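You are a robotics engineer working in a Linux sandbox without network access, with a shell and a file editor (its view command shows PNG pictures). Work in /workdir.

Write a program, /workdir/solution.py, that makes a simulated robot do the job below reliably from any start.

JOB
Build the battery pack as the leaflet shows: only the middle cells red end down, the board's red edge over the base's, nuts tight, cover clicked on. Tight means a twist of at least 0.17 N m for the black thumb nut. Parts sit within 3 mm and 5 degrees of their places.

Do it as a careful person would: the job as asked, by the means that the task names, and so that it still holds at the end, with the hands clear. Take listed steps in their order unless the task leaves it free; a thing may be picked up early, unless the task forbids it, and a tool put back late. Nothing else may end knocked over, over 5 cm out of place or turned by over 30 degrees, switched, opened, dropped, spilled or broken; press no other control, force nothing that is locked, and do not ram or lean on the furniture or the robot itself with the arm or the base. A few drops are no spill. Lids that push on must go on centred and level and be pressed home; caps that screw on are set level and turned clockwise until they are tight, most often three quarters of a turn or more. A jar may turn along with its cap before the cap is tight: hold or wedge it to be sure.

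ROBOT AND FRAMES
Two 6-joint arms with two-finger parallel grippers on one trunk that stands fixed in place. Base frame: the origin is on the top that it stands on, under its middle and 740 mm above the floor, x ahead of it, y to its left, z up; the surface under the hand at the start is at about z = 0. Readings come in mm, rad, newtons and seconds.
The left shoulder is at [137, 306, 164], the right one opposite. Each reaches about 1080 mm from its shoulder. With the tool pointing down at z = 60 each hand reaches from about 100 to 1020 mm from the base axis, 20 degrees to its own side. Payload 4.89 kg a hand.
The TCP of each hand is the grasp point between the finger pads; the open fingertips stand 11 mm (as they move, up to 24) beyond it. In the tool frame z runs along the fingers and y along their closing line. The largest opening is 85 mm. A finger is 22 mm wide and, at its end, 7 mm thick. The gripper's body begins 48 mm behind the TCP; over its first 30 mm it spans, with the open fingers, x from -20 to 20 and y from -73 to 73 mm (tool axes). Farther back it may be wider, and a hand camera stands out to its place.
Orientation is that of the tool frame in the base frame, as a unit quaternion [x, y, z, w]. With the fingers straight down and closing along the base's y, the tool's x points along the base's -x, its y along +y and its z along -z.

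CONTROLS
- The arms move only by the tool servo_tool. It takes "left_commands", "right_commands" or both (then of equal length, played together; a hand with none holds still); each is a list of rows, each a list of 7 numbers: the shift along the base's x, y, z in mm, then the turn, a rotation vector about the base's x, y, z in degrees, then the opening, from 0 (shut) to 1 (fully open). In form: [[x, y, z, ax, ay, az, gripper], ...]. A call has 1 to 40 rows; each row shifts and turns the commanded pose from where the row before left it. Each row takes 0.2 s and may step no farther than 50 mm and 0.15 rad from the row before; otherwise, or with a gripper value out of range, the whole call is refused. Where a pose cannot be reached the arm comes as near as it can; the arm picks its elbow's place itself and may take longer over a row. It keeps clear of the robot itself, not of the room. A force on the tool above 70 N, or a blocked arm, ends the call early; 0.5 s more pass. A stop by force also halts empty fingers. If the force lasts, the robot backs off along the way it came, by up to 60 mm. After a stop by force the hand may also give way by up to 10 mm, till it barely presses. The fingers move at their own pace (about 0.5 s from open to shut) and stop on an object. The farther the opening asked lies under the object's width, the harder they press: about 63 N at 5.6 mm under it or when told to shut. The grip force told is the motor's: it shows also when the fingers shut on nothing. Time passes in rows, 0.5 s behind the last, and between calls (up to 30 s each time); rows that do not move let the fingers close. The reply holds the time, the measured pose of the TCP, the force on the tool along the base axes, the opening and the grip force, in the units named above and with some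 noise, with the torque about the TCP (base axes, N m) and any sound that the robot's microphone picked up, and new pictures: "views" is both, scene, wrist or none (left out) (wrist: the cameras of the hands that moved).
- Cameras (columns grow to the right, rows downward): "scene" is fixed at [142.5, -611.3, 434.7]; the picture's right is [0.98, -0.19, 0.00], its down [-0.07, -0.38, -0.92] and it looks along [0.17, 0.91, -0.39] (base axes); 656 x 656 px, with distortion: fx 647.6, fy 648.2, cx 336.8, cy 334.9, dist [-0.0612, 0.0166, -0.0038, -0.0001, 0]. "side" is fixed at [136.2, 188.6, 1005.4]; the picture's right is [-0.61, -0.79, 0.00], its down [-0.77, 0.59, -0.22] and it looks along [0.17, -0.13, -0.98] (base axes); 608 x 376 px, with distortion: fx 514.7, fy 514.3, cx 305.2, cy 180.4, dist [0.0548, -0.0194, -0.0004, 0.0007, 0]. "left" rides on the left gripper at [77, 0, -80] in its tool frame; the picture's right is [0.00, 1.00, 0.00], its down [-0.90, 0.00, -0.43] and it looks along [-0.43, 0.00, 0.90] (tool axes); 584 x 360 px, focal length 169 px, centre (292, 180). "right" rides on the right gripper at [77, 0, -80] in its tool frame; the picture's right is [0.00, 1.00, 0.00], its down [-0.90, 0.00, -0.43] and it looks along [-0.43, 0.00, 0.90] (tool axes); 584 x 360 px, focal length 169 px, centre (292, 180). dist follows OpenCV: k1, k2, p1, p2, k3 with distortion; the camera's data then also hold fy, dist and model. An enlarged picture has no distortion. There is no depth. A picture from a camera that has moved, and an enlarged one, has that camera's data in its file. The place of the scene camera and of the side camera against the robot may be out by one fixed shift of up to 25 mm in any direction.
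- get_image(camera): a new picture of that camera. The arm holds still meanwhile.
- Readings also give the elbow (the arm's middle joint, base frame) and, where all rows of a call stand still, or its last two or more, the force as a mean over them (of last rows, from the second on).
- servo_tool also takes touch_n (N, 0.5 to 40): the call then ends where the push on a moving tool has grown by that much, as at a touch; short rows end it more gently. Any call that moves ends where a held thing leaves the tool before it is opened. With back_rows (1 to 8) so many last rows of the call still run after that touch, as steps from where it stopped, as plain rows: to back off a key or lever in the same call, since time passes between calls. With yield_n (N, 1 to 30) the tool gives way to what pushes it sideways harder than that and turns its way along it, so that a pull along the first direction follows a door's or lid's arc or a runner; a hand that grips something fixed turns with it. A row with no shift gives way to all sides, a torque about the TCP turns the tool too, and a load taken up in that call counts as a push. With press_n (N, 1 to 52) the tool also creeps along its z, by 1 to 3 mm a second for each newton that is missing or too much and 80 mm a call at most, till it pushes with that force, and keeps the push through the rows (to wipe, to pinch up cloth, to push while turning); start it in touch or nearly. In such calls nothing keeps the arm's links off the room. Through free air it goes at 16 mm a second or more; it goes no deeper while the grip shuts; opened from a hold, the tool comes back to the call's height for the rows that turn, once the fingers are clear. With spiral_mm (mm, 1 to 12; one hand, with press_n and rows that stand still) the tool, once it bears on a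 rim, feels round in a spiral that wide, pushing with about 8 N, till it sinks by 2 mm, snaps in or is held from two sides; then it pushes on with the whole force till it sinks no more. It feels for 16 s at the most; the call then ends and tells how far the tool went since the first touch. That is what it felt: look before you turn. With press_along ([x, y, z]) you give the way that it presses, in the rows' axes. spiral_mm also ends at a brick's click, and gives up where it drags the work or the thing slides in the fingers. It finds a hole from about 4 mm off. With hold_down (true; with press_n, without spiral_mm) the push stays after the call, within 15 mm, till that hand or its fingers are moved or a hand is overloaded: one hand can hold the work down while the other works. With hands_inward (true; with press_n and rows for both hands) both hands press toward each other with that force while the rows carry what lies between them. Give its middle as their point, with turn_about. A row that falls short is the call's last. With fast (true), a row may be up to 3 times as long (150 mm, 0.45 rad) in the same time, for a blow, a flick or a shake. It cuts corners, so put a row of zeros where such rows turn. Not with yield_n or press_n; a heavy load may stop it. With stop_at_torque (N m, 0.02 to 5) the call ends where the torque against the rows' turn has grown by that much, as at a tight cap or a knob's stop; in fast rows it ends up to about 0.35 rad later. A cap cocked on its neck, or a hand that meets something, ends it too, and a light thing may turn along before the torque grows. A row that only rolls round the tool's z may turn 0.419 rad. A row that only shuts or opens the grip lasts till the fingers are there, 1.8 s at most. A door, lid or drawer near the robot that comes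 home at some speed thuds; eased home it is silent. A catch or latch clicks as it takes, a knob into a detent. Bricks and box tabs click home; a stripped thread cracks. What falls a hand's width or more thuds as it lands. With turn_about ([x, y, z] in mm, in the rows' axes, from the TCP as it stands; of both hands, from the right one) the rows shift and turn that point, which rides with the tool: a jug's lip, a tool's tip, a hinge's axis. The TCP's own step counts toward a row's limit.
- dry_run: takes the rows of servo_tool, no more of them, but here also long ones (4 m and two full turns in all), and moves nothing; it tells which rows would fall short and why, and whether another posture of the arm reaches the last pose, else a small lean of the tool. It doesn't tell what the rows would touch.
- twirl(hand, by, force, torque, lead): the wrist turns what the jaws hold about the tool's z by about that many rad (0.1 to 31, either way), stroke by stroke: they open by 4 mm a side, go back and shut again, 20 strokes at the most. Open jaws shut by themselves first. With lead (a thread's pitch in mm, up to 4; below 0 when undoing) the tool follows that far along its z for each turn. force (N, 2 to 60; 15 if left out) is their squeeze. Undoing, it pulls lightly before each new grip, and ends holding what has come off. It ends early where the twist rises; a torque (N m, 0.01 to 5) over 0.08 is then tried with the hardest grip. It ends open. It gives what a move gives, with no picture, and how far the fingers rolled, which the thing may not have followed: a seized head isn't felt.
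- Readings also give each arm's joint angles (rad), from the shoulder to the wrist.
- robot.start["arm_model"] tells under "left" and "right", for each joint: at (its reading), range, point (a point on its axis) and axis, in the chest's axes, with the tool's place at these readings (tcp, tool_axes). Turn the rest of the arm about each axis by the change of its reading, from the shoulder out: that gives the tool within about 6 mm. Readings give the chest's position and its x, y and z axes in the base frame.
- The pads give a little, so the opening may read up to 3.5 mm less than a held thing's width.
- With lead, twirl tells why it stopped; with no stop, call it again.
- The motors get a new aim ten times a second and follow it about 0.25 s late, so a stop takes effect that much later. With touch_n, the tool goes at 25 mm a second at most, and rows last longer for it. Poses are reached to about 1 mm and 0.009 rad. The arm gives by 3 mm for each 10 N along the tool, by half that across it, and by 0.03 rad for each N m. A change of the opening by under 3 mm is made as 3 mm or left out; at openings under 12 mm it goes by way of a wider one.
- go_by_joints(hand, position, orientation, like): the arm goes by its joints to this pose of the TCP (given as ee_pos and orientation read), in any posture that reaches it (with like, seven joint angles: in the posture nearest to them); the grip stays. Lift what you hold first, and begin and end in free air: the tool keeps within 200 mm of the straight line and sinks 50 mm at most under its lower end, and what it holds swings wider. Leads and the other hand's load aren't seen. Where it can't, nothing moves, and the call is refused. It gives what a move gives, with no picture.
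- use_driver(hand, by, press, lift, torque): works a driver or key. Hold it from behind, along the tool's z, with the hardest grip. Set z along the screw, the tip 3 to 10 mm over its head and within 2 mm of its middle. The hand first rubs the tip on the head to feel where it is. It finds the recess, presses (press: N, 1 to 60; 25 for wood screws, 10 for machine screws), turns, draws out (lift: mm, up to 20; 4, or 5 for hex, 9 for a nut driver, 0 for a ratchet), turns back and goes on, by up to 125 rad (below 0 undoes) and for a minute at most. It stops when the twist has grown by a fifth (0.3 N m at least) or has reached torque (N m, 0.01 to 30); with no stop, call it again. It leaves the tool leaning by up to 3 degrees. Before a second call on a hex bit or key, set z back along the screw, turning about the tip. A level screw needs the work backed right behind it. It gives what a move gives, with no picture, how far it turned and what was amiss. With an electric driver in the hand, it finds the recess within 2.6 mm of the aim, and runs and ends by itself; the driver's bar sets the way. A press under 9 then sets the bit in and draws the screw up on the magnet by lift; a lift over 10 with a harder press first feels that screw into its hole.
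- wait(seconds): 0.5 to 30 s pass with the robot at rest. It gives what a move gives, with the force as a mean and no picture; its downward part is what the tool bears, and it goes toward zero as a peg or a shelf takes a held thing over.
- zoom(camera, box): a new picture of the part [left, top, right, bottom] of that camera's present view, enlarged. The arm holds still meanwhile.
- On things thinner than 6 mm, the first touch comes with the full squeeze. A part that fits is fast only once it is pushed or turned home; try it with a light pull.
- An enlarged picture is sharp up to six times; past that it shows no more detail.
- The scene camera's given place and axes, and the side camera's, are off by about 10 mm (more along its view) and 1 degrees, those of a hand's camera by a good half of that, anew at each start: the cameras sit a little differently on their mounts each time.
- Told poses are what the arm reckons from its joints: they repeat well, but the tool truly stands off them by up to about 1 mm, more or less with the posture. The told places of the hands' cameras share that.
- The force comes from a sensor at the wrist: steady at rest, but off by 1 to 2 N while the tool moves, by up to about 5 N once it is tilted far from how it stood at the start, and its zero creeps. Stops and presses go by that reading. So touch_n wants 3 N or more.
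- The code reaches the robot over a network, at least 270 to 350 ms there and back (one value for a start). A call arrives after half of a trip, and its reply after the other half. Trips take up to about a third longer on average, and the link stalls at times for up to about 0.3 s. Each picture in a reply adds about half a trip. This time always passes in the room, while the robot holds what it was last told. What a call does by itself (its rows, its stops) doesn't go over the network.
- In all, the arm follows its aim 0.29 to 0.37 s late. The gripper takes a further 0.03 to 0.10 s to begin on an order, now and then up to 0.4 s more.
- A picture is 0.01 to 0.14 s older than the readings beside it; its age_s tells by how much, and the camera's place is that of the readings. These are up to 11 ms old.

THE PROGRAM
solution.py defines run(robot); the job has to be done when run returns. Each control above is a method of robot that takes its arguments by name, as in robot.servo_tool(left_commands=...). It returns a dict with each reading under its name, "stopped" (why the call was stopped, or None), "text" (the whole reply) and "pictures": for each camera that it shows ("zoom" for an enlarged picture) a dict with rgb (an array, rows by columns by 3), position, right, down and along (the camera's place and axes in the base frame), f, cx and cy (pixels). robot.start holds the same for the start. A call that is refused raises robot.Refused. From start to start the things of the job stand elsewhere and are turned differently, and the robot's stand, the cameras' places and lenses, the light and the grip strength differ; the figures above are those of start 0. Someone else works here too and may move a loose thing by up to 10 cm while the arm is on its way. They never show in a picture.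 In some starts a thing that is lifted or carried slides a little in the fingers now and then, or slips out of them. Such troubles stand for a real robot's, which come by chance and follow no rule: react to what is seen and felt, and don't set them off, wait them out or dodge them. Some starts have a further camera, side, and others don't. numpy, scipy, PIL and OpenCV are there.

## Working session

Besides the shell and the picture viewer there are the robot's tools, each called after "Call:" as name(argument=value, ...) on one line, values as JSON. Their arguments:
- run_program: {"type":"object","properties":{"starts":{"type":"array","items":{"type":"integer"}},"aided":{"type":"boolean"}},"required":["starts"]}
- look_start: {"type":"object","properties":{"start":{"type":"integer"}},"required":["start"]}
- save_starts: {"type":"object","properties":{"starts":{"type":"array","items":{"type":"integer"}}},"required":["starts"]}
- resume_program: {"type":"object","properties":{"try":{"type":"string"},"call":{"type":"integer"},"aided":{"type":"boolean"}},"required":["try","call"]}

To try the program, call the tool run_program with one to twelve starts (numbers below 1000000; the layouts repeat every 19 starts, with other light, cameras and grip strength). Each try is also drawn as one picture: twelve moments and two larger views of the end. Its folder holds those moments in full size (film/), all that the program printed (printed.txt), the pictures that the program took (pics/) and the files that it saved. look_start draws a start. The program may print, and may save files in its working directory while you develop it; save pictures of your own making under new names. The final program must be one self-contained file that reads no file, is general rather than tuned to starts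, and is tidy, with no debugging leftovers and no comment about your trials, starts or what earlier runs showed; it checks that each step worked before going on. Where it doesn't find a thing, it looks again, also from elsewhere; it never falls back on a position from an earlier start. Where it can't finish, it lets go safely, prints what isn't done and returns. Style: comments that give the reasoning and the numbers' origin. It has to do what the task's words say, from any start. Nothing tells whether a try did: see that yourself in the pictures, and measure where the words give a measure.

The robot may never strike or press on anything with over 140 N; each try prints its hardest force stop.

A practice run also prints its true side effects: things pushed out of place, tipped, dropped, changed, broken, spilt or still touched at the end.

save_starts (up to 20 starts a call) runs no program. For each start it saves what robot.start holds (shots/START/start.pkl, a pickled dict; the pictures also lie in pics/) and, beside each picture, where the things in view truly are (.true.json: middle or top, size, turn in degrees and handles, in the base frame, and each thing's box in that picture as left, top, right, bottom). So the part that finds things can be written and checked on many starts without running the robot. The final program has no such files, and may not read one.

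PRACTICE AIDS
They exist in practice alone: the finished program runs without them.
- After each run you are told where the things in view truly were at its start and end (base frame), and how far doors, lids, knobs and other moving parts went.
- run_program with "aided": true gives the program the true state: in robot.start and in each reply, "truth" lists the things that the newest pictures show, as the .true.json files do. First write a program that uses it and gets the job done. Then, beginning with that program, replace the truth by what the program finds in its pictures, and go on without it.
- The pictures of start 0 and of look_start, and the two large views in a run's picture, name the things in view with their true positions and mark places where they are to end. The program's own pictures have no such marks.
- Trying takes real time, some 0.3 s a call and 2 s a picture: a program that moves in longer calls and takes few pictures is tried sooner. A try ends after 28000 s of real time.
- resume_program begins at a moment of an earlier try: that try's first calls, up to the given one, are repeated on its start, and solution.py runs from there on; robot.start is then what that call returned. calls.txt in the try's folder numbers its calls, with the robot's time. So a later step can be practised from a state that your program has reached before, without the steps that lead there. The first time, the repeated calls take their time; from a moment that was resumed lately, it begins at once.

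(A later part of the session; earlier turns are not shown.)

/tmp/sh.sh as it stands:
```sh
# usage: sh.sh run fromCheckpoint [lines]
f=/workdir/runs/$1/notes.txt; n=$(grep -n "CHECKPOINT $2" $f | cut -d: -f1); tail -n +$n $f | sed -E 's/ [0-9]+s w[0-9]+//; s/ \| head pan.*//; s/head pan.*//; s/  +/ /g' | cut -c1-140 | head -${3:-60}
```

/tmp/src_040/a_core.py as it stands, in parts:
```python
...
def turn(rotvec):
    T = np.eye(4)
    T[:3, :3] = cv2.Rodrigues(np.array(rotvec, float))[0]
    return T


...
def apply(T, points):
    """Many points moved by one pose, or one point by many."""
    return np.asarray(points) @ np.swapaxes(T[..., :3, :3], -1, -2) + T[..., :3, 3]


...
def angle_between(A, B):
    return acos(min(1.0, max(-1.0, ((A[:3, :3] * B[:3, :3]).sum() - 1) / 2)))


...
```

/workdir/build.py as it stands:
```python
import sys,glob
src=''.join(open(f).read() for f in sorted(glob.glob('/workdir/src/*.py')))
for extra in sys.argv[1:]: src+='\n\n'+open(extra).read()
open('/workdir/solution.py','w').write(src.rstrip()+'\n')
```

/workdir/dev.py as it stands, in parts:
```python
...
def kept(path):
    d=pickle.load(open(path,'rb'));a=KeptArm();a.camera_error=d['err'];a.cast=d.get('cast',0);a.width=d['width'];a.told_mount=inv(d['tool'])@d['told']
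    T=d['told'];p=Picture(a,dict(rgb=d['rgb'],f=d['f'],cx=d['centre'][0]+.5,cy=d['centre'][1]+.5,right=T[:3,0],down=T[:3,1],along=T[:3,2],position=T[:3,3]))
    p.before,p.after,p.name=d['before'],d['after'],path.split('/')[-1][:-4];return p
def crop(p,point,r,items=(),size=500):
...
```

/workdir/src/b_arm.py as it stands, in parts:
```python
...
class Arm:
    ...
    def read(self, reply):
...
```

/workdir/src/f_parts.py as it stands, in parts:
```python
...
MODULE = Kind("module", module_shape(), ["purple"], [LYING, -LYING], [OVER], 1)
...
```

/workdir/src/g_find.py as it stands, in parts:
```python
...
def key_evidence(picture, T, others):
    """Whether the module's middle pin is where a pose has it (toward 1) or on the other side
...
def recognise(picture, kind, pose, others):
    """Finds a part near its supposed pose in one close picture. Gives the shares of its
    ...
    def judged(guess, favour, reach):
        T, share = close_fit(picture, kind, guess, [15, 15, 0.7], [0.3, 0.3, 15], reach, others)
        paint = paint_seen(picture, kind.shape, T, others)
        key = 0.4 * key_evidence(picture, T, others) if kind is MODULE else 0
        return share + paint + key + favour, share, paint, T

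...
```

```bash
cd /workdir; export OMP_NUM_THREADS=1; grep -n "MODULE_PINS" src/f_parts.py | head -1; cat > /tmp/b.py <<'E'
exec(open('dev.py').read())
def note(*a): pass
res=[]
for f in sorted(glob.glob('runs/*/n*_sight_module.pkl')):
    p=kept(f)
    out=[]
    for start in (p.before,p.before@turn(Z*pi)):
        s,pa,T=recognise(p,MODULE,start,[])
        out.append((s,pa,T,key_evidence(p,T,[])))
    same=angle_between(out[0][2],out[1][2])<0.3
    res.append((f,out[0][0],out[0][3],same,out[0][2],angle_between(out[0][2],p.after)>1))
pickle.dump(res,open('/tmp/mod.pkl','wb'))
print(len(res),'not same',sum(not r[3] for r in res),'changed',sum(r[5] for r in res))
print(np.percentile([r[2] for r in res if r[1]>.5],[0,5,10,25,50,75]))
bad=[r for r in res if r[1]>.5 and (not r[3] or r[2]<0.2 or r[5])]
ims=[]
for r in bad:
    print(r[0][5:-17],'%.2f %.2f'%(r[1],r[2]),r[3],r[5])
    p=kept(r[0]);ims.append(crop(p,apply(r[4],MODULE.middle),22,[(MODULE.shape,r[4])],230))
ims+=[ims[0]*0]*(-len(ims)%6)
cv2.imwrite('/tmp/m.png',np.vstack([np.hstack(ims[i:i+6]) for i in range(0,len(ims),6)]))
E
time python - < /tmp/b.py
```

```text
60:    for y in MODULE_PINS:
179 not same 3 changed 8
[-0.06  0.    0.32  0.54  0.65  0.7 ]
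030_start0/n0679 0.98 0.00 True False
030_start0/n0740 0.98 0.00 True False
030_start0/n0766 0.98 0.00 True False
030_start0/n0793 0.97 0.00 True False
030_start0/n0823 0.96 0.00 True False
030_start0/n0850 0.95 0.00 True False
030_start0/n1105 0.92 0.00 True False
030_start0/n1134 0.94 0.00 True False
030_start0/n1159 0.96 0.00 True False
035_start0/n0686 0.98 0.20 True False
039_start2/n1044 0.97 0.68 True True
039_start2/n1050 0.94 0.04 False False
039_start2/n1053 1.00 0.03 False False
040_start4/n0899 0.77 0.77 True True
040_start5/n0837 0.98 0.17 True False
041_start9/n0823 0.99 0.13 True False
043_start15/n0905 0.51 -0.06 True True
043_start15/n0958 0.68 0.62 True True
043_start18/n0914 0.79 0.69 True True
043_start18/n0921 0.84 0.65 True True
043_start18/n0924 0.91 0.71 True True
real	4m29.580s
user	4m26.013s
sys	0m3.458s
```

View /tmp/m.png

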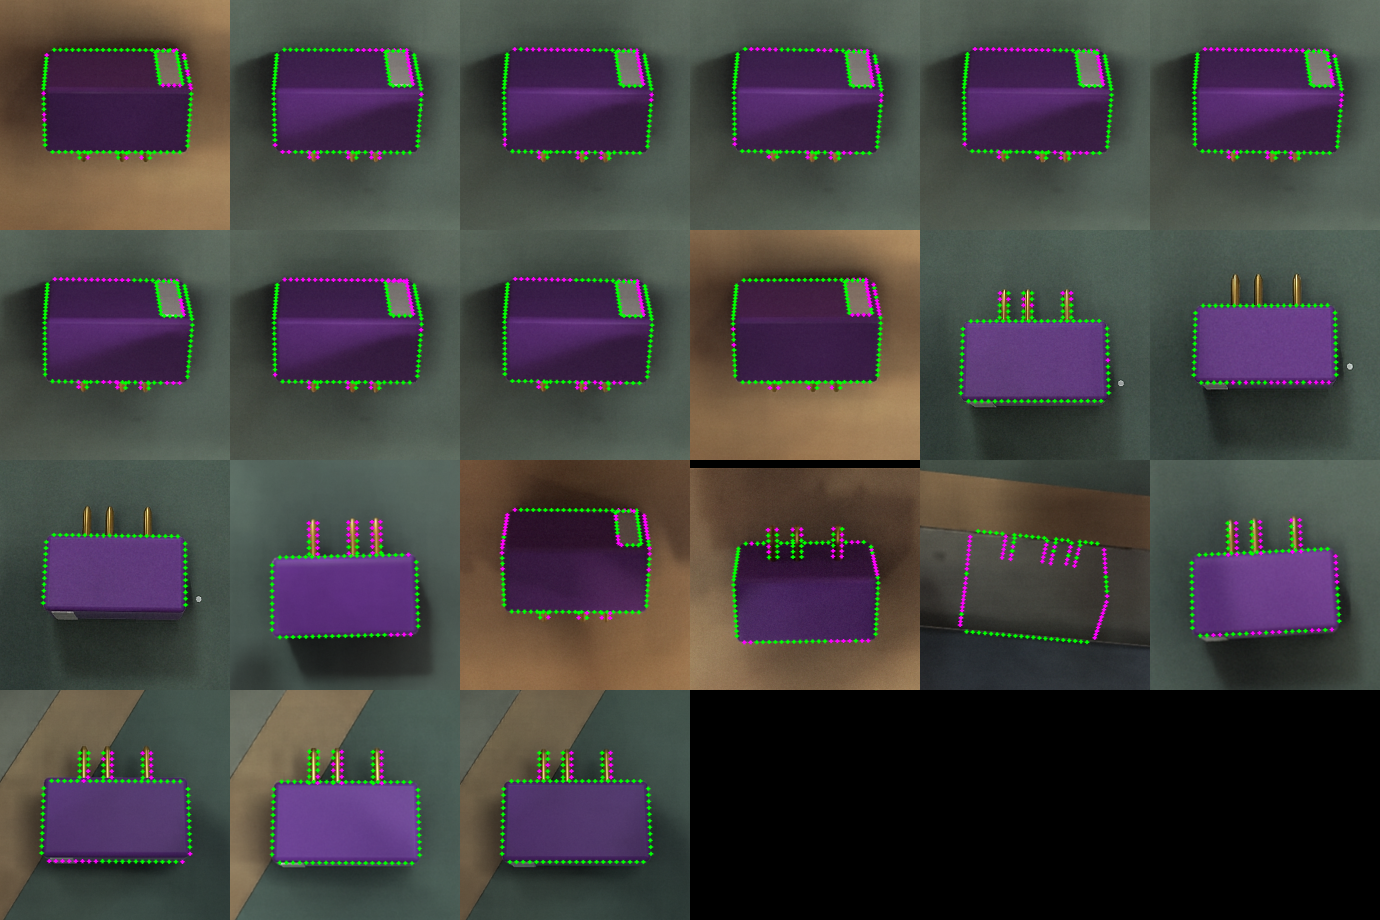

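```bash
cd /workdir; sed -i 's/key = 0.4 \* key_evidence/key = 0.6 * key_evidence/' src/g_find.py; bash /tmp/sh.sh 043_start15 s14 14; for r in runs/043_*; do echo $r $(grep -B3 -E "on pack nut" $r/notes.txt | grep " bit " | awk '{print $5}' | tr '\n' ' ') "|" $(grep -E " (plug|pressed) " $r/notes.txt | awk '{print $4,$5,$6}' | tr '\n' ';'); done; grep -h "'press_n': 50" runs/043_*/log.txt | sed -E 's/.*wrist_force: (\[[^]]*\]).*/\1/' | tr '\n' ' '
```

```text
893 CHECKPOINT s14
900 chosen module right 1 108 46 8.10 [0. 0. 0.] 36 6.50
902 sight module 0.79 1.00 at [ 325.8 -196.3 6.9] d [-0.01 0.86 -0.11] r [-0.03 -0.01 -0.5 ]
905 sight module 0.45 0.00 at [ 322.3 -196.9 7. ] d [-3.52 -0.68 0.08] r [ 0.05 -0.05 -2.67]
905 TROUBLE the module is not where it was
922 found module 0.00 0.00 at [ 271.2 -194.9 7. ] d [-54.64 1.4 0.11] r [ 0.03 0.01 -1.71]
930 chosen module right 1 108 38 6.70 [0. 0. 0.] 36 6.50
932 sight module 0.87 1.00 at [ 271.3 -194.7 6.9] d [ 0.14 0.16 -0.1 ] r [-0.04 0.01 -0.62]
936 sight module 0.96 1.00 at [ 271.4 -194.6 6.8] d [ 0.1 0.05 -0.05] r [ 0.12 0.12 -0.27]
939 gripped module 25.90 0.00 at [ 8.5 -0.2 20.1] d [ 0.26 -0.16 -0.16] r [0.58 0.56 0.42]
944 in hand module0.88 0.88 0.99 at [301. 276.8 62.1] d [-0.2 0.43 -0.08] r [0.11 2.14 0.08]
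951 sight module 0.76 1.00 at [299.7 277.9 6.9] d [-0.15 1.04 0.66] r [-0.17 0.37 -1.86]
956 chosen module right 0 45 46 11.50 [0. 0. 0.] 36 5.70
958 sight module 0.73 1.00 at [299.4 277.4 7. ] d [-0.27 -0.43 0.1 ] r [ 4.48 179.38 0.01]
runs/043_start10 0.25 0.27 0.25 0.24 | plug 0 4.25;pressed -1.83 ;plug 0 4.26;pressed -1.17 ;pressed 0.56 ;
runs/043_start13 0.23 0.30 0.26 0.29 | plug 0 5.03;pressed -1.32 ;plug 0 0.20;pressed -1.03 ;pressed 0.13 ;
runs/043_start14 0.24 0.27 0.24 0.30 | plug 0 5.95;plug 0.80 6.01;pressed -1.92 ;plug 0 5.73;plug 0.80 5.99;plug -0.80 7.55;plug 1.60 5.06;pressed -2.02 ;pressed 0.16 ;
runs/043_start15 0.22 0.28 0.27 0.26 | plug 0 4.71;pressed -2.37 ;plug 0 3.42;pressed -1.83 ;pressed 0.10 ;
runs/043_start16 0.24 0.32 0.28 0.32 | plug 0 6.70;pressed -1.47 ;plug 0 4.49;pressed -0.90 ;pressed 0.59 ;
runs/043_start17 0.30 0.34 0.28 0.28 | pressed -0.55 ;plug 0 0.27;pressed -1.19 ;plug 0 6.09;plug 0.80 5.78;pressed -0.74 ;pressed 0.34 ;
runs/043_start18 0.23 0.29 0.25 0.27 | plug 0 5.20;pressed -1.41 ;plug 0 7.11;plug 0.80 7.14;plug -0.80 7.60;plug 1.60 7.50;plug -1.60 7.60;plug 0 7.53;plug 0.80 7.48;plug -0.80 7.60;plug 1.60 7.54;plug -1.60 7.37;plug 0 0.56;pressed -0.96 ;pressed 0.10 ;
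[-1.6, -2.6, 50.2] [-2.3, -3.5, 52.3] [0.8, -3.2, 49.2] [-1.8, -4.8, 50.1] [-0.5, -2.6, 50.1] [-7.7, 5.6, 51.7] [-4.1, 2.5, 49.6] [-4.5, 5.5, 52.4] [4.4, -1.1, 49.2] [2.5, -4.2, 50.2] [-5.0, -2.3, 43.5] [-2.2, -1.3, 51.5] [2.4, -2.5, 50.8] [1.3, -0.3, 49.9] [1.8, 0.6, 45.0] [-0.9, -6.5, 51.3] [-2.0, 5.3, 49.5] [-2.6, -4.1, 51.7] [-4.0, -3.7, 51.4] [-4.6, -3.2, 50.4] [-2.3, -3.3, 51.2] [-3.1, -5.2, 50.8] [0.4, -0.4, -0.7] [0.2, 2.9, 48.6] [-0.4, -2.4, 51.2] [-2.4, 3.5, 49.6] [-3.6, -5.8, 51.8] [2.3, -3.3, 45.7] [-4.3, -4.2, 52.5] 
```

```bash
cd /workdir; grep -l -i crack runs/04*/log.txt; python build.py exp/devrun.py; cat cfg.json; df -h /workdir | tail -1; du -sh runs
```

```text
{"keep":1}
/dev/vda        252G  8.1G   74G  10% /
6.5G	runs
```

Call:
run_program(starts=[19,20,21,22,23,24,25])

```text
start 19: the program ran to its end; ended at 1831 s after 1109 calls; force stops 0; side effects: none; picture: runs/044_start19/film.png
truly, at the start (base frame, mm): battery pack base middle [252.0, 118.0, 44.0], turned -84.0 degrees; cell holder middle [342.0, 246.0, 9.0], turned -176.0 degrees; cell holder middle [341.0, 380.0, 9.0], turned 83.0 degrees; teal cell middle [178.0, -38.0, 38.0], turned 82.0 degrees; teal cell middle [184.0, 3.0, 38.0], turned 152.0 degrees; teal cell middle [177.0, -157.0, 32.0], turned -12.0 degrees; teal cell middle [266.0, 12.0, 32.0], turned -156.0 degrees; teal cell middle [217.0, -86.0, 38.0], turned 2.0 degrees; teal cell middle [223.0, -45.0, 38.0], turned 72.0 degrees; blue spacer middle [238.0, 287.0, 15.0], turned 85.0 degrees; blue spacer middle [306.0, -117.0, 15.0], turned 15.0 degrees; green contact board middle [452.0, -39.0, 16.0], turned 176.0 degrees; black thumb nut middle [418.0, 160.0, 8.0], turned 79.0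 degrees; black thumb nut middle [478.0, 221.0, 8.0], turned -55.0 degrees; yellow blade fuse middle [346.0, -25.0, 3.0], turned -99.0 degrees; purple balance module middle [145.0, 109.0, 7.0], turned 10.0 degrees
truly, at the end (base frame, mm): battery pack base middle [252.0, 119.0, 44.0], turned -86.0 degrees; cell holder middle [251.0, 119.0, 70.0], turned 94.0 degrees; cell holder middle [252.0, 119.0, 23.0], turned 94.0 degrees; teal cell middle [236.0, 94.0, 46.0], turned 88.0 degrees; teal cell middle [234.0, 118.0, 46.0], turned 135.0 degrees; teal cell middle [267.0, 145.0, 46.0], turned 6.0 degrees; teal cell middle [232.0, 142.0, 46.0], turned -157.0 degrees; teal cell middle [269.0, 121.0, 46.0], turned 8.0 degrees; teal cell middle [271.0, 97.0, 46.0], turned 83.0 degrees; blue spacer middle [255.0, 72.0, 46.0], turned 96.0 degrees; blue spacer middle [248.0, 166.0, 46.0], turned 20.0 degrees; green contact board middle [252.0, 119.0, 86.0], turned -86.0 degrees; black thumb nut middle [248.0, 166.0, 89.0], turned 14.0 degrees; black thumb nut middle [255.0, 72.0, 89.0], turned -123.0 degrees; yellow blade fuse middle [253.0, 103.0, 95.0], turned -86.0 degrees; purple balance module middle [250.0, 135.0, 96.0], turned 94.0 degrees
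BUILT
calls 1109 sim 1830 wall 3219

start 20: the program ran to its end; ended at 1844 s after 1095 calls; force stops 0; side effects: none; picture: runs/044_start20/film.png
truly, at the start (base frame, mm): battery pack base middle [219.0, 77.0, 44.0], turned 6.0 degrees; cell holder middle [170.0, 257.0, 9.0], turned -45.0 degrees; cell holder middle [318.0, 299.0, 9.0], turned 110.0 degrees; teal cell middle [277.0, -103.0, 38.0], turned 95.0 degrees; teal cell middle [274.0, -61.0, 38.0], turned 165.0 degrees; teal cell middle [197.0, -175.0, 32.0], turned -78.0 degrees; teal cell middle [320.0, -57.0, 38.0], turned -55.0 degrees; teal cell middle [326.0, -141.0, 38.0], turned 15.0 degrees; teal cell middle [323.0, -99.0, 38.0], turned 85.0 degrees; blue spacer middle [325.0, 103.0, 15.0], turned 171.0 degrees; blue spacer middle [183.0, -129.0, 15.0], turned -26.0 degrees; green contact board middle [430.0, -98.0, 16.0], turned 147.0 degrees; black thumb nut middle [347.0, 161.0, 8.0], turned 119.0 degrees; black thumb nut middle [406.0, 98.0, 8.0], turned 79.0 degrees; yellow blade fuse middle [478.0, 69.0, 3.0], turned -32.0 degrees; purple balance module middle [457.0, 132.0, 7.0], turned -67.0 degrees
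truly, at the end (base frame, mm): battery pack base middle [241.0, 108.0, 44.0], turned -1.0 degrees; cell holder middle [241.0, 108.0, 23.0], turned -1.0 degrees; cell holder middle [241.0, 108.0, 70.0], turned 179.0 degrees; teal cell middle [265.0, 90.0, 46.0], turned 100.0 degrees; teal cell middle [241.0, 126.0, 46.0], turned -166.0 degrees; teal cell middle [217.0, 91.0, 46.0], turned -83.0 degrees; teal cell middle [217.0, 126.0, 46.0], turned -104.0 degrees; teal cell middle [241.0, 91.0, 46.0], turned -35.0 degrees; teal cell middle [266.0, 125.0, 46.0], turned 85.0 degrees; blue spacer middle [194.0, 109.0, 46.0], turned 172.0 degrees; blue spacer middle [288.0, 108.0, 46.0], turned -43.0 degrees; green contact board middle [241.0, 108.0, 86.0], turned -1.0 degrees; black thumb nut middle [288.0, 108.0, 89.0], turned 50.0 degrees; black thumb nut middle [194.0, 109.0, 89.0], turned 17.0 degrees; yellow blade fuse middle [257.0, 108.0, 95.0], turned -1.0 degrees; purple balance module middle [225.0, 108.0, 96.0], turned 179.0 degrees
Trouble: the fingers met something by the nut.
BUILT
calls 1095 sim 1844 wall 3291

start 21: the program ran to its end; ended at 1723 s after 970 calls; force stops 0; side effects: none; picture: runs/044_start21/film.png
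truly, at the start (base frame, mm): battery pack base middle [149.0, 152.0, 44.0], turned 85.0 degrees; cell holder middle [193.0, 298.0, 9.0], turned 179.0 degrees; cell holder middle [321.0, 293.0, 9.0], turned -102.0 degrees; teal cell middle [280.0, -116.0, 38.0], turned 89.0 degrees; teal cell middle [280.0, -74.0, 38.0], turned 159.0 degrees; teal cell middle [91.0, -113.0, 32.0], turned 41.0 degrees; teal cell middle [326.0, -75.0, 38.0], turned -61.0 degrees; teal cell middle [325.0, -159.0, 38.0], turned 9.0 degrees; teal cell middle [326.0, -117.0, 38.0], turned 79.0 degrees; blue spacer middle [280.0, 102.0, 15.0], turned 3.0 degrees; blue spacer middle [191.0, 30.0, 15.0], turned 12.0 degrees; green contact board middle [433.0, -106.0, 21.0], turned -92.0 degrees; black thumb nut middle [320.0, 170.0, 8.0], turned -49.0 degrees; black thumb nut middle [318.0, 80.0, 8.0], turned -168.0 degrees; yellow blade fuse middle [174.0, -80.0, 3.0], turned -103.0 degrees; purple balance module middle [241.0, 85.0, 7.0], turned 94.0 degrees
truly, at the end (base frame, mm): battery pack base middle [149.0, 151.0, 44.0], turned 85.0 degrees; cell holder middle [149.0, 151.0, 23.0], turned -95.0 degrees; cell holder middle [150.0, 151.0, 70.0], turned -95.0 degrees; teal cell middle [134.0, 177.0, 46.0], turned 99.0 degrees; teal cell middle [132.0, 153.0, 46.0], turned 157.0 degrees; teal cell middle [165.0, 126.0, 46.0], turned 39.0 degrees; teal cell middle [169.0, 174.0, 46.0], turned -58.0 degrees; teal cell middle [130.0, 129.0, 46.0], turned 98.0 degrees; blue spacer middle [145.0, 104.0, 46.0], turned 8.0 degrees; blue spacer middle [154.0, 198.0, 46.0], turned 24.0 degrees; green contact board middle [150.0, 151.0, 86.0], turned 85.0 degrees; black thumb nut middle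 [145.0, 104.0, 89.0], turned -112.0 degrees; black thumb nut middle [154.0, 198.0, 89.0], turned 120.0 degrees; yellow blade fuse middle [151.0, 167.0, 95.0], turned -95.0 degrees; purple balance module middle [148.0, 135.0, 96.0], turned -95.0 degrees; orange pack cover middle [149.0, 151.0, 73.0], turned -95.0 degrees
Trouble: the holder is not where it was.
BUILT
calls 970 sim 1723 wall 3011

start 22: the program ran to its end; ended at 1973 s after 1094 calls; force stops 0; side effects: none; picture: runs/044_start22/film.png
truly, at the start (base frame, mm): battery pack base middle [216.0, 13.0, 44.0], turned -179.0 degrees; cell holder middle [118.0, 262.0, 9.0], turned 157.0 degrees; cell holder middle [288.0, 156.0, 9.0], turned -94.0 degrees; teal cell middle [205.0, -138.0, 38.0], turned 102.0 degrees; teal cell middle [196.0, -97.0, 38.0], turned 172.0 degrees; teal cell middle [19.0, -187.0, 32.0], turned -47.0 degrees; teal cell middle [241.0, -87.0, 38.0], turned -48.0 degrees; teal cell middle [258.0, -170.0, 38.0], turned 22.0 degrees; teal cell middle [250.0, -129.0, 38.0], turned 92.0 degrees; blue spacer middle [182.0, 114.0, 15.0], turned -176.0 degrees; blue spacer middle [207.0, 187.0, 15.0], turned 154.0 degrees; green contact board middle [403.0, -172.0, 17.0], turned 0.0 degrees; black thumb nut middle [425.0, 104.0, 8.0], turned 100.0 degrees; black thumb nut middle [316.0, 62.0, 8.0], turned 164.0 degrees; yellow blade fuse middle [318.0, -238.0, 3.0], turned -115.0 degrees; purple balance module middle [108.0, -127.0, 7.0], turned -3.0 degrees
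truly, at the end (base frame, mm): battery pack base middle [209.0, 19.0, 44.0], turned 176.0 degrees; cell holder middle [209.0, 19.0, 23.0], turned 176.0 degrees; cell holder middle [209.0, 19.0, 70.0], turned 176.0 degrees; teal cell middle [185.0, 38.0, 46.0], turned 97.0 degrees; teal cell middle [207.0, 2.0, 46.0], turned -155.0 degrees; teal cell middle [233.0, 35.0, 46.0], turned -63.0 degrees; teal cell middle [183.0, 3.0, 46.0], turned -39.0 degrees; teal cell middle [210.0, 37.0, 46.0], turned -16.0 degrees; teal cell middle [231.0, 1.0, 46.0], turned 95.0 degrees; blue spacer middle [256.0, 16.0, 46.0], turned -171.0 degrees; blue spacer middle [162.0, 22.0, 46.0], turned 157.0 degrees; green contact board middle [209.0, 20.0, 86.0], turned 176.0 degrees; black thumb nut middle [162.0, 22.0, 89.0], turned 71.0 degrees; black thumb nut middle [256.0, 16.0, 89.0], turned 72.0 degrees; yellow blade fuse middle [193.0, 21.0, 95.0], turned -4.0 degrees; purple balance module middle [225.0, 19.0, 96.0], turned -4.0 degrees
Trouble: the fuse does not snap home.
Trouble: the fuse does not snap home.
Trouble: the right arm did not get through: stopped in row 5 (right hand): the held thing left the tool; the commanded pose is now the measured one.
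the cover has slipped out
BUILT
calls 1094 sim 1973 wall 3738

start 23: the program ran to its end; ended at 5643 s after 3719 calls; force stops 0; side effects: none; picture: runs/044_start23/film.png
truly, at the start (base frame, mm): battery pack base middle [291.0, 74.0, 44.0], turned -87.0 degrees; cell holder middle [122.0, 90.0, 9.0], turned 96.0 degrees; cell holder middle [283.0, 260.0, 9.0], turned 80.0 degrees; teal cell middle [281.0, -92.0, 38.0], turned 93.0 degrees; teal cell middle [279.0, -50.0, 38.0], turned 163.0 degrees; teal cell middle [196.0, -230.0, 32.0], turned 163.0 degrees; teal cell middle [325.0, -47.0, 38.0], turned -57.0 degrees; teal cell middle [329.0, -131.0, 38.0], turned 13.0 degrees; teal cell middle [327.0, -89.0, 38.0], turned 83.0 degrees; blue spacer middle [220.0, 55.0, 15.0], turned 84.0 degrees; blue spacer middle [199.0, -89.0, 15.0], turned 175.0 degrees; green contact board middle [413.0, -133.0, 21.0], turned -104.0 degrees; black thumb nut middle [385.0, 80.0, 8.0], turned 109.0 degrees; black thumb nut middle [493.0, 54.0, 8.0], turned -33.0 degrees; yellow blade fuse middle [434.0, 123.0, 3.0], turned -39.0 degrees; purple balance module middle [63.0, -86.0, 7.0], turned -93.0 degrees
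truly, at the end (base frame, mm): battery pack base middle [288.0, 75.0, 44.0], turned -87.0 degrees; cell holder middle [287.0, 75.0, 70.0], turned 94.0 degrees; cell holder middle [288.0, 76.0, 23.0], turned 93.0 degrees; teal cell middle [306.0, 53.0, 46.0], turned 104.0 degrees; teal cell middle [270.0, 74.0, 46.0], turned 153.0 degrees; teal cell middle [269.0, 98.0, 46.0], turned 163.0 degrees; teal cell middle [304.0, 100.0, 46.0], turned -31.0 degrees; teal cell middle [305.0, 76.0, 46.0], turned 29.0 degrees; teal cell middle [272.0, 50.0, 46.0], turned 88.0 degrees; blue spacer middle [290.0, 29.0, 46.0], turned 151.0 degrees; blue spacer middle [285.0, 122.0, 46.0], turned 175.0 degrees; green contact board middle [288.0, 75.0, 86.0], turned -87.0 degrees; black thumb nut middle [290.0, 28.0, 89.0], turned 11.0 degrees; black thumb nut middle [285.0, 122.0, 89.0], turned -104.0 degrees; yellow blade fuse middle [153.0, 99.0, 3.0], turned -30.0 degrees; purple balance module middle [63.0, -86.0, 7.0], turned -93.0 degrees
Trouble: no firm hold on the fuse.
Trouble: no firm hold on the fuse.
Trouble: no firm hold on the fuse.
Trouble: no firm hold on the fuse.
Trouble: no firm hold on the fuse.
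Trouble: no firm hold on the fuse.
Trouble: no firm hold on the fuse.
Trouble: no firm hold on the fuse.
Trouble: no firm hold on the fuse.
Trouble: no firm hold on the fuse.
Traceback (most recent call last):
  File "solution.py", line 2563, in run
    b.persist(b.attempt, step); save(b, f's{len(b.done):02d}')
    ~~~~~~~~~^^^^^^^^^^^^^^^^^
  File "solution.py", line 2473, in persist
    raise GiveUp("too many troubles in a row")
<run_path>.GiveUp: too many troubles in a row

calls 3719 sim 5643 wall 6585

start 24: the program ran to its end; ended at 1917 s after 1114 calls; force stops 0; side effects: none; picture: runs/044_start24/film.png
truly, at the start (base frame, mm): battery pack base middle [173.0, 218.0, 44.0], turned 46.0 degrees; cell holder middle [233.0, 414.0, 9.0], turned 65.0 degrees; cell holder middle [363.0, 395.0, 9.0], turned -90.0 degrees; teal cell middle [270.0, 50.0, 38.0], turned 90.0 degrees; teal cell middle [270.0, 92.0, 38.0], turned 160.0 degrees; teal cell middle [188.0, 36.0, 32.0], turned 144.0 degrees; teal cell middle [316.0, 92.0, 38.0], turned -60.0 degrees; teal cell middle [316.0, 8.0, 38.0], turned 10.0 degrees; teal cell middle [316.0, 50.0, 38.0], turned 80.0 degrees; blue spacer middle [308.0, 378.0, 15.0], turned 87.0 degrees; blue spacer middle [363.0, -48.0, 15.0], turned 160.0 degrees; green contact board middle [406.0, 67.0, 21.0], turned -78.0 degrees; black thumb nut middle [307.0, 154.0, 8.0], turned -77.0 degrees; black thumb nut middle [368.0, 243.0, 8.0], turned 67.0 degrees; yellow blade fuse middle [492.0, 133.0, 3.0], turned 17.0 degrees; purple balance module middle [132.0, 89.0, 7.0], turned 80.0 degrees
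truly, at the end (base frame, mm): battery pack base middle [199.0, 251.0, 44.0], turned 38.0 degrees; cell holder middle [199.0, 251.0, 23.0], turned 38.0 degrees; cell holder middle [199.0, 251.0, 70.0], turned -142.0 degrees; teal cell middle [169.0, 250.0, 46.0], turned 98.0 degrees; teal cell middle [188.0, 264.0, 46.0], turned 148.0 degrees; teal cell middle [190.0, 222.0, 46.0], turned 130.0 degrees; teal cell middle [207.0, 279.0, 46.0], turned -32.0 degrees; teal cell middle [209.0, 237.0, 46.0], turned -22.0 degrees; teal cell middle [228.0, 252.0, 46.0], turned 62.0 degrees; blue spacer middle [161.0, 222.0, 46.0], turned 108.0 degrees; blue spacer middle [236.0, 280.0, 46.0], turned 87.0 degrees; green contact board middle [199.0, 251.0, 86.0], turned 38.0 degrees; black thumb nut middle [236.0, 280.0, 89.0], turned -167.0 degrees; black thumb nut middle [162.0, 222.0, 89.0], turned 8.0 degrees; yellow blade fuse middle [212.0, 260.0, 95.0], turned -142.0 degrees; purple balance module middle [186.0, 241.0, 96.0], turned -142.0 degrees
Trouble: the holder is not where it was.
BUILT
calls 1114 sim 1916 wall 3283

start 25: the program ran to its end; ended at 2065 s after 1224 calls; force stops 0; side effects: none; picture: runs/044_start25/film.png
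truly, at the start (base frame, mm): battery pack base middle [225.0, 55.0, 44.0], turned 2.0 degrees; cell holder middle [248.0, 303.0, 9.0], turned -105.0 degrees; cell holder middle [340.0, 172.0, 9.0], turned -92.0 degrees; teal cell middle [270.0, -100.0, 38.0], turned 90.0 degrees; teal cell middle [270.0, -58.0, 38.0], turned 160.0 degrees; teal cell middle [84.0, -60.0, 32.0], turned -10.0 degrees; teal cell middle [316.0, -58.0, 38.0], turned -60.0 degrees; teal cell middle [316.0, -142.0, 38.0], turned 10.0 degrees; teal cell middle [316.0, -100.0, 38.0], turned 80.0 degrees; blue spacer middle [153.0, 139.0, 15.0], turned -36.0 degrees; blue spacer middle [328.0, 263.0, 15.0], turned 90.0 degrees; green contact board middle [472.0, -135.0, 7.0], turned -87.0 degrees; black thumb nut middle [424.0, 81.0, 8.0], turned -130.0 degrees; black thumb nut middle [480.0, 96.0, 8.0], turned -99.0 degrees; yellow blade fuse middle [365.0, -36.0, 3.0], turned 4.0 degrees; purple balance module middle [471.0, 144.0, 7.0], turned 146.0 degrees
truly, at the end (base frame, mm): battery pack base middle [267.0, 58.0, 44.0], turned -19.0 degrees; cell holder middle [267.0, 58.0, 70.0], turned -19.0 degrees; cell holder middle [267.0, 58.0, 23.0], turned -19.0 degrees; teal cell middle [284.0, 33.0, 46.0], turned 94.0 degrees; teal cell middle [273.0, 74.0, 46.0], turned 166.0 degrees; teal cell middle [250.0, 82.0, 46.0], turned -95.0 degrees; teal cell middle [262.0, 41.0, 46.0], turned -58.0 degrees; teal cell middle [239.0, 49.0, 46.0], turned 74.0 degrees; blue spacer middle [223.0, 73.0, 46.0], turned 85.0 degrees; green contact board middle [267.0, 58.0, 86.0], turned -19.0 degrees; black thumb nut middle [223.0, 74.0, 89.0], turned 168.0 degrees; black thumb nut middle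 [312.0, 43.0, 89.0], turned -152.0 degrees; yellow blade fuse middle [283.0, 53.0, 95.0], turned -19.0 degrees; orange pack cover middle [267.0, 58.0, 73.0], turned -19.0 degrees; fuse block middle [398.0, 13.0, 7.0], turned -90.0 degrees; cell block middle [293.0, -100.0, 12.0], turned -90.0 degrees
Trouble: the holder is not where it was.
Trouble: the right arm did not get through: stopped in row 6 (right hand): the held thing left the tool; the commanded pose is now the measured one.
the cell has slipped out
Trouble: the right arm did not get through: stopped in row 6 (right hand): the held thing left the tool; the commanded pose is now the measured one.
the board has slipped out
Trouble: the fuse does not snap home.
BUILT
calls 1224 sim 2064 wall 3433
```

```bash
cd /workdir; bash /tmp/sh.sh 044_start23 s13 45
```

```text
771 CHECKPOINT s13
782 chosen fuse left 1 108 39 11.10 [0. 0. 0.] 29 6.50
784 sight fuse 0.92 1.00 at [436.5 120.8 2.8] d [ 0.56 -0.02 0.01] r [-0.07 -0.08 -1.27]
787 sight fuse 0.94 1.00 at [436.8 120.7 2.8] d [ 0.26 -0.05 0. ] r [ 0.1 0.05 -0.07]
790 gripped fuse 18.70 0.00 at [-10.5 0.2 22.9] d [0.41 0.21 0.45] r [-0.01 0.54 0.1 ]
795 in hand fuse0.74 0.74 1.00 at [154.9 98. 57.7] d [0.17 0.11 0.13] r [-0.05 -0.3 0.13]
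802 sight fuse 0.93 1.00 at [155.3 96.6 2.8] d [-0.01 -0. 0.38] r [-0.33 -0.01 0.12]
824 chosen fuse right 1 90 39 11.50 [0. 0. 0.] 29 6.50
826 sight fuse 0.95 1.00 at [154.9 96. 2.7] d [-0.35 -0.55 -0.01] r [0.08 0.14 0.07]
829 sight fuse 0.93 1.00 at [155. 96.1 2.8] d [0.08 0.03 0.01] r [-0.03 0.06 0.01]
832 gripped fuse 18.70 0.00 at [-6.2 -0.2 21.7] d [-0.19 -0.23 -0.75] r [ 0.28 -0.02 0.01]
837 in hand fuse0.87 0.87 0.93 at [156. 96.9 58.6] d [-0.1 -0.39 -0.01] r [-0.15 -0.4 -0.33]
845 sight fuse 0.95 1.00 at [155.7 97.4 2.8] d [-0.15 0.31 -0.39] r [ 0.17 -0.08 -0.4 ]
861 chosen fuse right 1 90 39 11.50 [0. 0. 0.] 29 6.50
863 sight fuse 0.94 1.00 at [155.7 97.3 2.8] d [ 0.06 -0.03 -0. ] r [ 0.01 0.06 -0.06]
866 sight fuse 0.95 1.00 at [155.6 97.5 2.7] d [-0.14 0.18 -0.01] r [0.1 0.16 0.04]
869 gripped fuse 18.70 0.00 at [-5.5 0.4 22.7] d [0.52 0.37 0.18] r [-0.09 0.27 0.1 ]
874 in hand fuse0.87 0.87 0.94 at [155.2 97.4 57.6] d [-0.16 -0.17 -0.05] r [-0.18 -0.05 -0.33]
882 sight fuse 0.95 1.00 at [155.8 97.1 2.7] d [-0.18 -0.07 -0.07] r [ 0.01 0.18 -0.17]
898 chosen fuse right 1 90 39 11.50 [0. 0. 0.] 29 6.50
900 sight fuse 0.94 1.00 at [155.8 97.2 2.8] d [0.01 0.01 0. ] r [-0. -0.02 -0.03]
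904 sight fuse 0.93 1.00 at [155.9 97.2 2.7] d [ 0.16 0.05 -0. ] r [ 0.07 0.04 -0.13]
907 gripped fuse 18.70 0.00 at [-6. -0.4 22. ] d [ 0.01 -0.44 -0.5 ] r [ 0.01 -0.59 0.47]
912 in hand fuse0.85 0.85 0.95 at [155.9 95.8 58.7] d [-0.35 -0.18 -0.26] r [-0.17 -1.2 -0.3 ]
919 sight fuse 0.95 1.00 at [155.6 97.7 2.7] d [-0.34 0.36 -0.15] r [-0.16 0.25 -0.36]
935 chosen fuse right 1 90 39 11.50 [0. 0. 0.] 29 6.50
937 sight fuse 0.95 1.00 at [155.7 97.7 2.7] d [0.1 0.02 0. ] r [ 0.02 -0.1 0.01]
940 sight fuse 0.95 1.00 at [155.7 97.6 2.7] d [ 0.05 -0.13 -0. ] r [ 0.07 0.12 -0.09]
943 gripped fuse 18.70 0.00 at [-5.8 -0.1 22.2] d [ 0.22 -0.09 -0.23] r [0.08 0.04 0.15]
948 in hand fuse0.85 0.85 0.93 at [155.4 96.4 58.1] d [-0.22 -0.65 -0.11] r [-0.19 -0.4 -0.33]
955 sight fuse 0.93 1.00 at [155. 96.8 2.8] d [-0.15 0.31 -0.07] r [-0.02 0.03 -0.53]
971 chosen fuse right 1 90 39 11.50 [0. 0. 0.] 29 6.50
973 sight fuse 0.94 1.00 at [155. 96.8 2.8] d [-0. -0.01 0. ] r [-0.07 -0.02 -0.12]
977 sight fuse 0.92 1.00 at [155.1 97. 2.8] d [ 0.09 0.21 -0. ] r [0.06 0.17 0.23]
980 gripped fuse 18.70 0.00 at [-6.1 0.5 21.9] d [-0.12 0.49 -0.55] r [ 0.09 -0.07 -0.38]
985 in hand fuse0.88 0.88 0.92 at [155.8 95.8 58.3] d [-0.49 -0.04 -0.29] r [-0.2 -0.21 -0.21]
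992 sight fuse 0.94 1.00 at [155.7 97.1 2.8] d [-0.11 -0.18 -0.57] r [ 0.16 -0.23 -0.13]
1008 chosen fuse right 1 90 39 11.50 [0. 0. 0.] 29 6.50
1010 sight fuse 0.93 1.00 at [155.7 97.3 2.8] d [0.04 0.17 0. ] r [-0.08 0.03 -0.01]
1013 sight fuse 0.96 1.00 at [155.7 97.4 2.8] d [ 0.04 0.14 -0. ] r [ 0.14 0.19 -0.07]
1016 gripped fuse 18.70 0.00 at [-5.4 -0.3 22.6] d [ 0.55 -0.3 0.08] r [-0.18 0.31 0. ]
1021 in hand fuse0.84 0.84 0.94 at [154.7 97.1 58. ] d [-0.17 -0.38 -0.04] r [-0.21 -0.08 -0.21]
1028 sight fuse 0.94 1.00 at [155.4 96.7 2.7] d [-0.35 0.48 -0.17] r [ 0.07 0.04 -0.2 ]
1044 chosen fuse right 1 90 39 11.50 [0. 0. 0.] 29 6.50
1046 sight fuse 0.94 1.00 at [155.4 96.7 2.7] d [ 0.05 -0.01 -0. ] r [-0.01 0.06 -0.06]
```

```bash
cd /workdir; bash /tmp/sh.sh 044_start22 s13 48; echo; bash /tmp/sh.sh 044_start25 s13 40 | grep -v "sight"
```

```text
809 CHECKPOINT s13
814 chosen fuse right 0 45 39 7.30 [0. 0. 0.] 29 3.50
816 sight fuse 0.88 1.00 at [ 316.6 -240.3 2.8] d [ 0.12 -0.06 0.02] r [-0.13 0.07 -0.55]
822 sight fuse 0.93 1.00 at [ 316.6 -240.4 2.7] d [ 0.01 -0.1 -0.03] r [ 0.17 -0.05 0.58]
825 gripped fuse 18.90 0.00 at [-1. 0.2 32.1] d [0.51 0.18 0.92] r [ 0.08 -0.09 -0.17]
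830 sight pack 0.79 0.84 at [210.5 19.7 -0.1] d [ 0.32 1.07 -0.6 ] r [ 0.28 -0.41 -0.07]
830 on pack board 0.89 0.79 at [210.7 19.4 78.8] d [-0.03 0.01 -0.05] r [-0.05 0.04 -0.04]
833 in hand fuse0.70 0.70 0.75 at [195. 20.6 122.8] d [-0.18 0.3 -0.23] r [-0.11 0.44 0.06]
842 press 24 
844 in hand fuse0.84 0.84 0.65 at [193.4 20.7 97.3] d [ 0.18 -0.21 0.1 ] r [ 0.07 1.31 -0.03]
844 plug 0 5.39 6.00
845 pull 3.00
846 pull -2.80
847 press 24 
851 sight pack 0.63 0.82 at [210.1 19. 0.1] d [-0.44 -0.7 0.23] r [-0.22 0.14 -0.01]
851 on pack fuse 0.88 0.88 at [194.6 20.5 95.9] d [0.01 0.62 3.72] r [0.17 0.21 0.76]
858 on top 4.15
862 press 50 
863 pressed 2.85
865 sight pack 0.61 0.76 at [210.9 18.5 0.1] d [ 0.84 -0.49 -0.05] r [-0.24 -0.18 0.08]
865 on pack fuse 0.60 0.89 at [194.1 19.8 92. ] d [-1.05 0.06 -0.06] r [-0.11 -0.7 -0.24]
865 TROUBLE the fuse does not snap home
868 sight pack 0.60 0.75 at [210.6 18.4 0.1] d [-0.31 -0.13 0.02] r [-0.04 0.24 -0.03]
868 on pack fuse 0.56 1.00 at [194.2 19.8 95.9] d [-1.09 0.09 3.68] r [-0.17 -1.24 -0.23]
873 on top 3.62
877 press 50 
878 pressed 2.72
880 sight pack 0.57 0.76 at [211.3 18.7 0. ] d [ 0.67 0.33 -0.09] r [ 0.08 -0.28 -0.01]
880 on pack fuse 0.60 1.00 at [193.6 20. 95.2] d [-1.86 0.09 3.22] r [-0.38 -2.43 -0.51]
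880 TROUBLE the fuse does not snap home
883 sight pack 0.59 0.74 at [211.3 18.8 0.1] d [0.02 0.06 0.07] r [-0.03 -0.05 0.09]
883 on pack fuse 0.69 1.00 at [193.6 20.2 95.6] d [-1.77 0.16 3.55] r [-0.42 -3.07 -0.48]
888 on top 3.45
892 press 50 heard: snap
893 pressed -1.25
895 sight pack 0.61 0.78 at [211.3 18.7 0.1] d [-0.02 -0.09 0.03] r [-0.06 0.07 -0.08]
895 on pack fuse 0.81 0.99 at [195.5 20.1 91.3] d [ 0.02 0.02 -0.79] r [ 0.25 -0.34 -0.3 ]
895 CHECKPOINT s14
921 chosen module right 2 135 46 11.40 [0. 0. 0.] 36 6.50
923 sight module 0.93 0.90 at [ 111.2 -127.4 7. ] d [-0.04 0.15 -0.03] r [179.67 -10.56 -0.02]
928 chosen module right 0 45 46 10.00 [0. 0. 0.] 36 5.70
930 sight module 1.00 1.00 at [ 111.1 -127.6 7. ] d [-0.05 -0.16 -0.02] r [ 0.05 -0.03 0.09]
935 sight module 0.95 1.00 at [ 110.9 -127.6 6.9] d [-0.2 -0.02 -0. ] r [-0.04 0. 0.02]
938 gripped module 26.00 0.00 at [-0.1 -0.4 29.1] d [-0.08 -0.37 0.4 ] r [0.25 0.3 0.11]
943 sight pack 0.74 0.84 at [210.8 19.4 0.3] d [-0.46 0.71 0.16] r [ 0.4 0.09 -0.55]
943 on pack board 0.84 0.76 at [210.9 19.4 79.2] d [-0.21 0.18 -0.04] r [-0.04 0.08 0.43]
946 in hand module0.78 0.78 0.72 at [226.8 18.1 132.2] d [ 0.09 -0.01 0.03] r [ 0.04 -0.18 -0.02]
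952 press 24 

968 CHECKPOINT s13
975 chosen fuse right 1 90 26 3.80 [0. 0. 0.] 29 6.50
984 gripped fuse 18.70 0.00 at [-5.8 -0.1 22. ] d [ 0.16 -0.07 -0.51] r [-0.28 0.35 -0.42]
989 in hand fuse0.78 0.78 0.35 at [285.3 250. 58.1] d [ 0.35 -0.24 0.25] r [ 0.04 0.16 -0.06]
1001 chosen fuse right 0 35 39 11.50 [0. 0. 0.] 29 3.90
1009 gripped fuse 18.70 0.00 at [-4.4 0.4 31.3] d [-0.47 0.36 0.19] r [ 0.11 -0.16 0.25]
1014 on pack board 0.92 0.70 at [264.8 57.7 79.8] d [-0.07 0.04 0.03] r [ 0.17 0.4 -0.13]
1017 in hand fuse0.78 0.78 0.71 at [279.6 52.2 124.5] d [0.15 0.09 0.13] r [-0.01 -0.23 0.01]
1021 press 24 
1023 in hand fuse0.78 0.78 0.75 at [279. 52.6 98.2] d [0.23 0.43 0.13] r [ 0.09 0.54 -0.04]
1023 plug 0 5.40 2.60
1024 pull -0.10
1025 pull -6.00
1026 press 24 
1030 on pack fuse 0.86 0.87 at [280.2 52. 96.1] d [-0.13 -0.34 3.21] r [ 0.4 0.01 -0.39]
1036 on top 3.44
1040 press 50 
1041 pressed 2.34
1043 on pack fuse 0.79 0.99 at [279.7 52.3 96.3] d [-1.3 0.46 4.08] r [-0.67 -1.56 -1.01]
1043 TROUBLE the fuse does not snap home
1046 on pack fuse 0.79 0.98 at [280.2 52. 96.5] d [-0.73 0.26 4.3 ] r [-0.15 0.16 -1.1 ]
1051 on top 3.48
1055 press 50 
1056 pressed -1.42
1058 on pack fuse 0.63 0.75 at [280.8 52.1 91.7] d [-0.33 0.12 -0.47] r [ 0.1 -0.2 -1.08]
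1058 CHECKPOINT s14
1065 chosen cover right 1 0 34 11.50 [0. 0. 0.] 24 6.50
1073 gripped cover 13.90 0.00 at [ 0.6 -0.8 139. ] d [ 0.63 -0.82 0.92] r [0.23 0.11 0.22]
```

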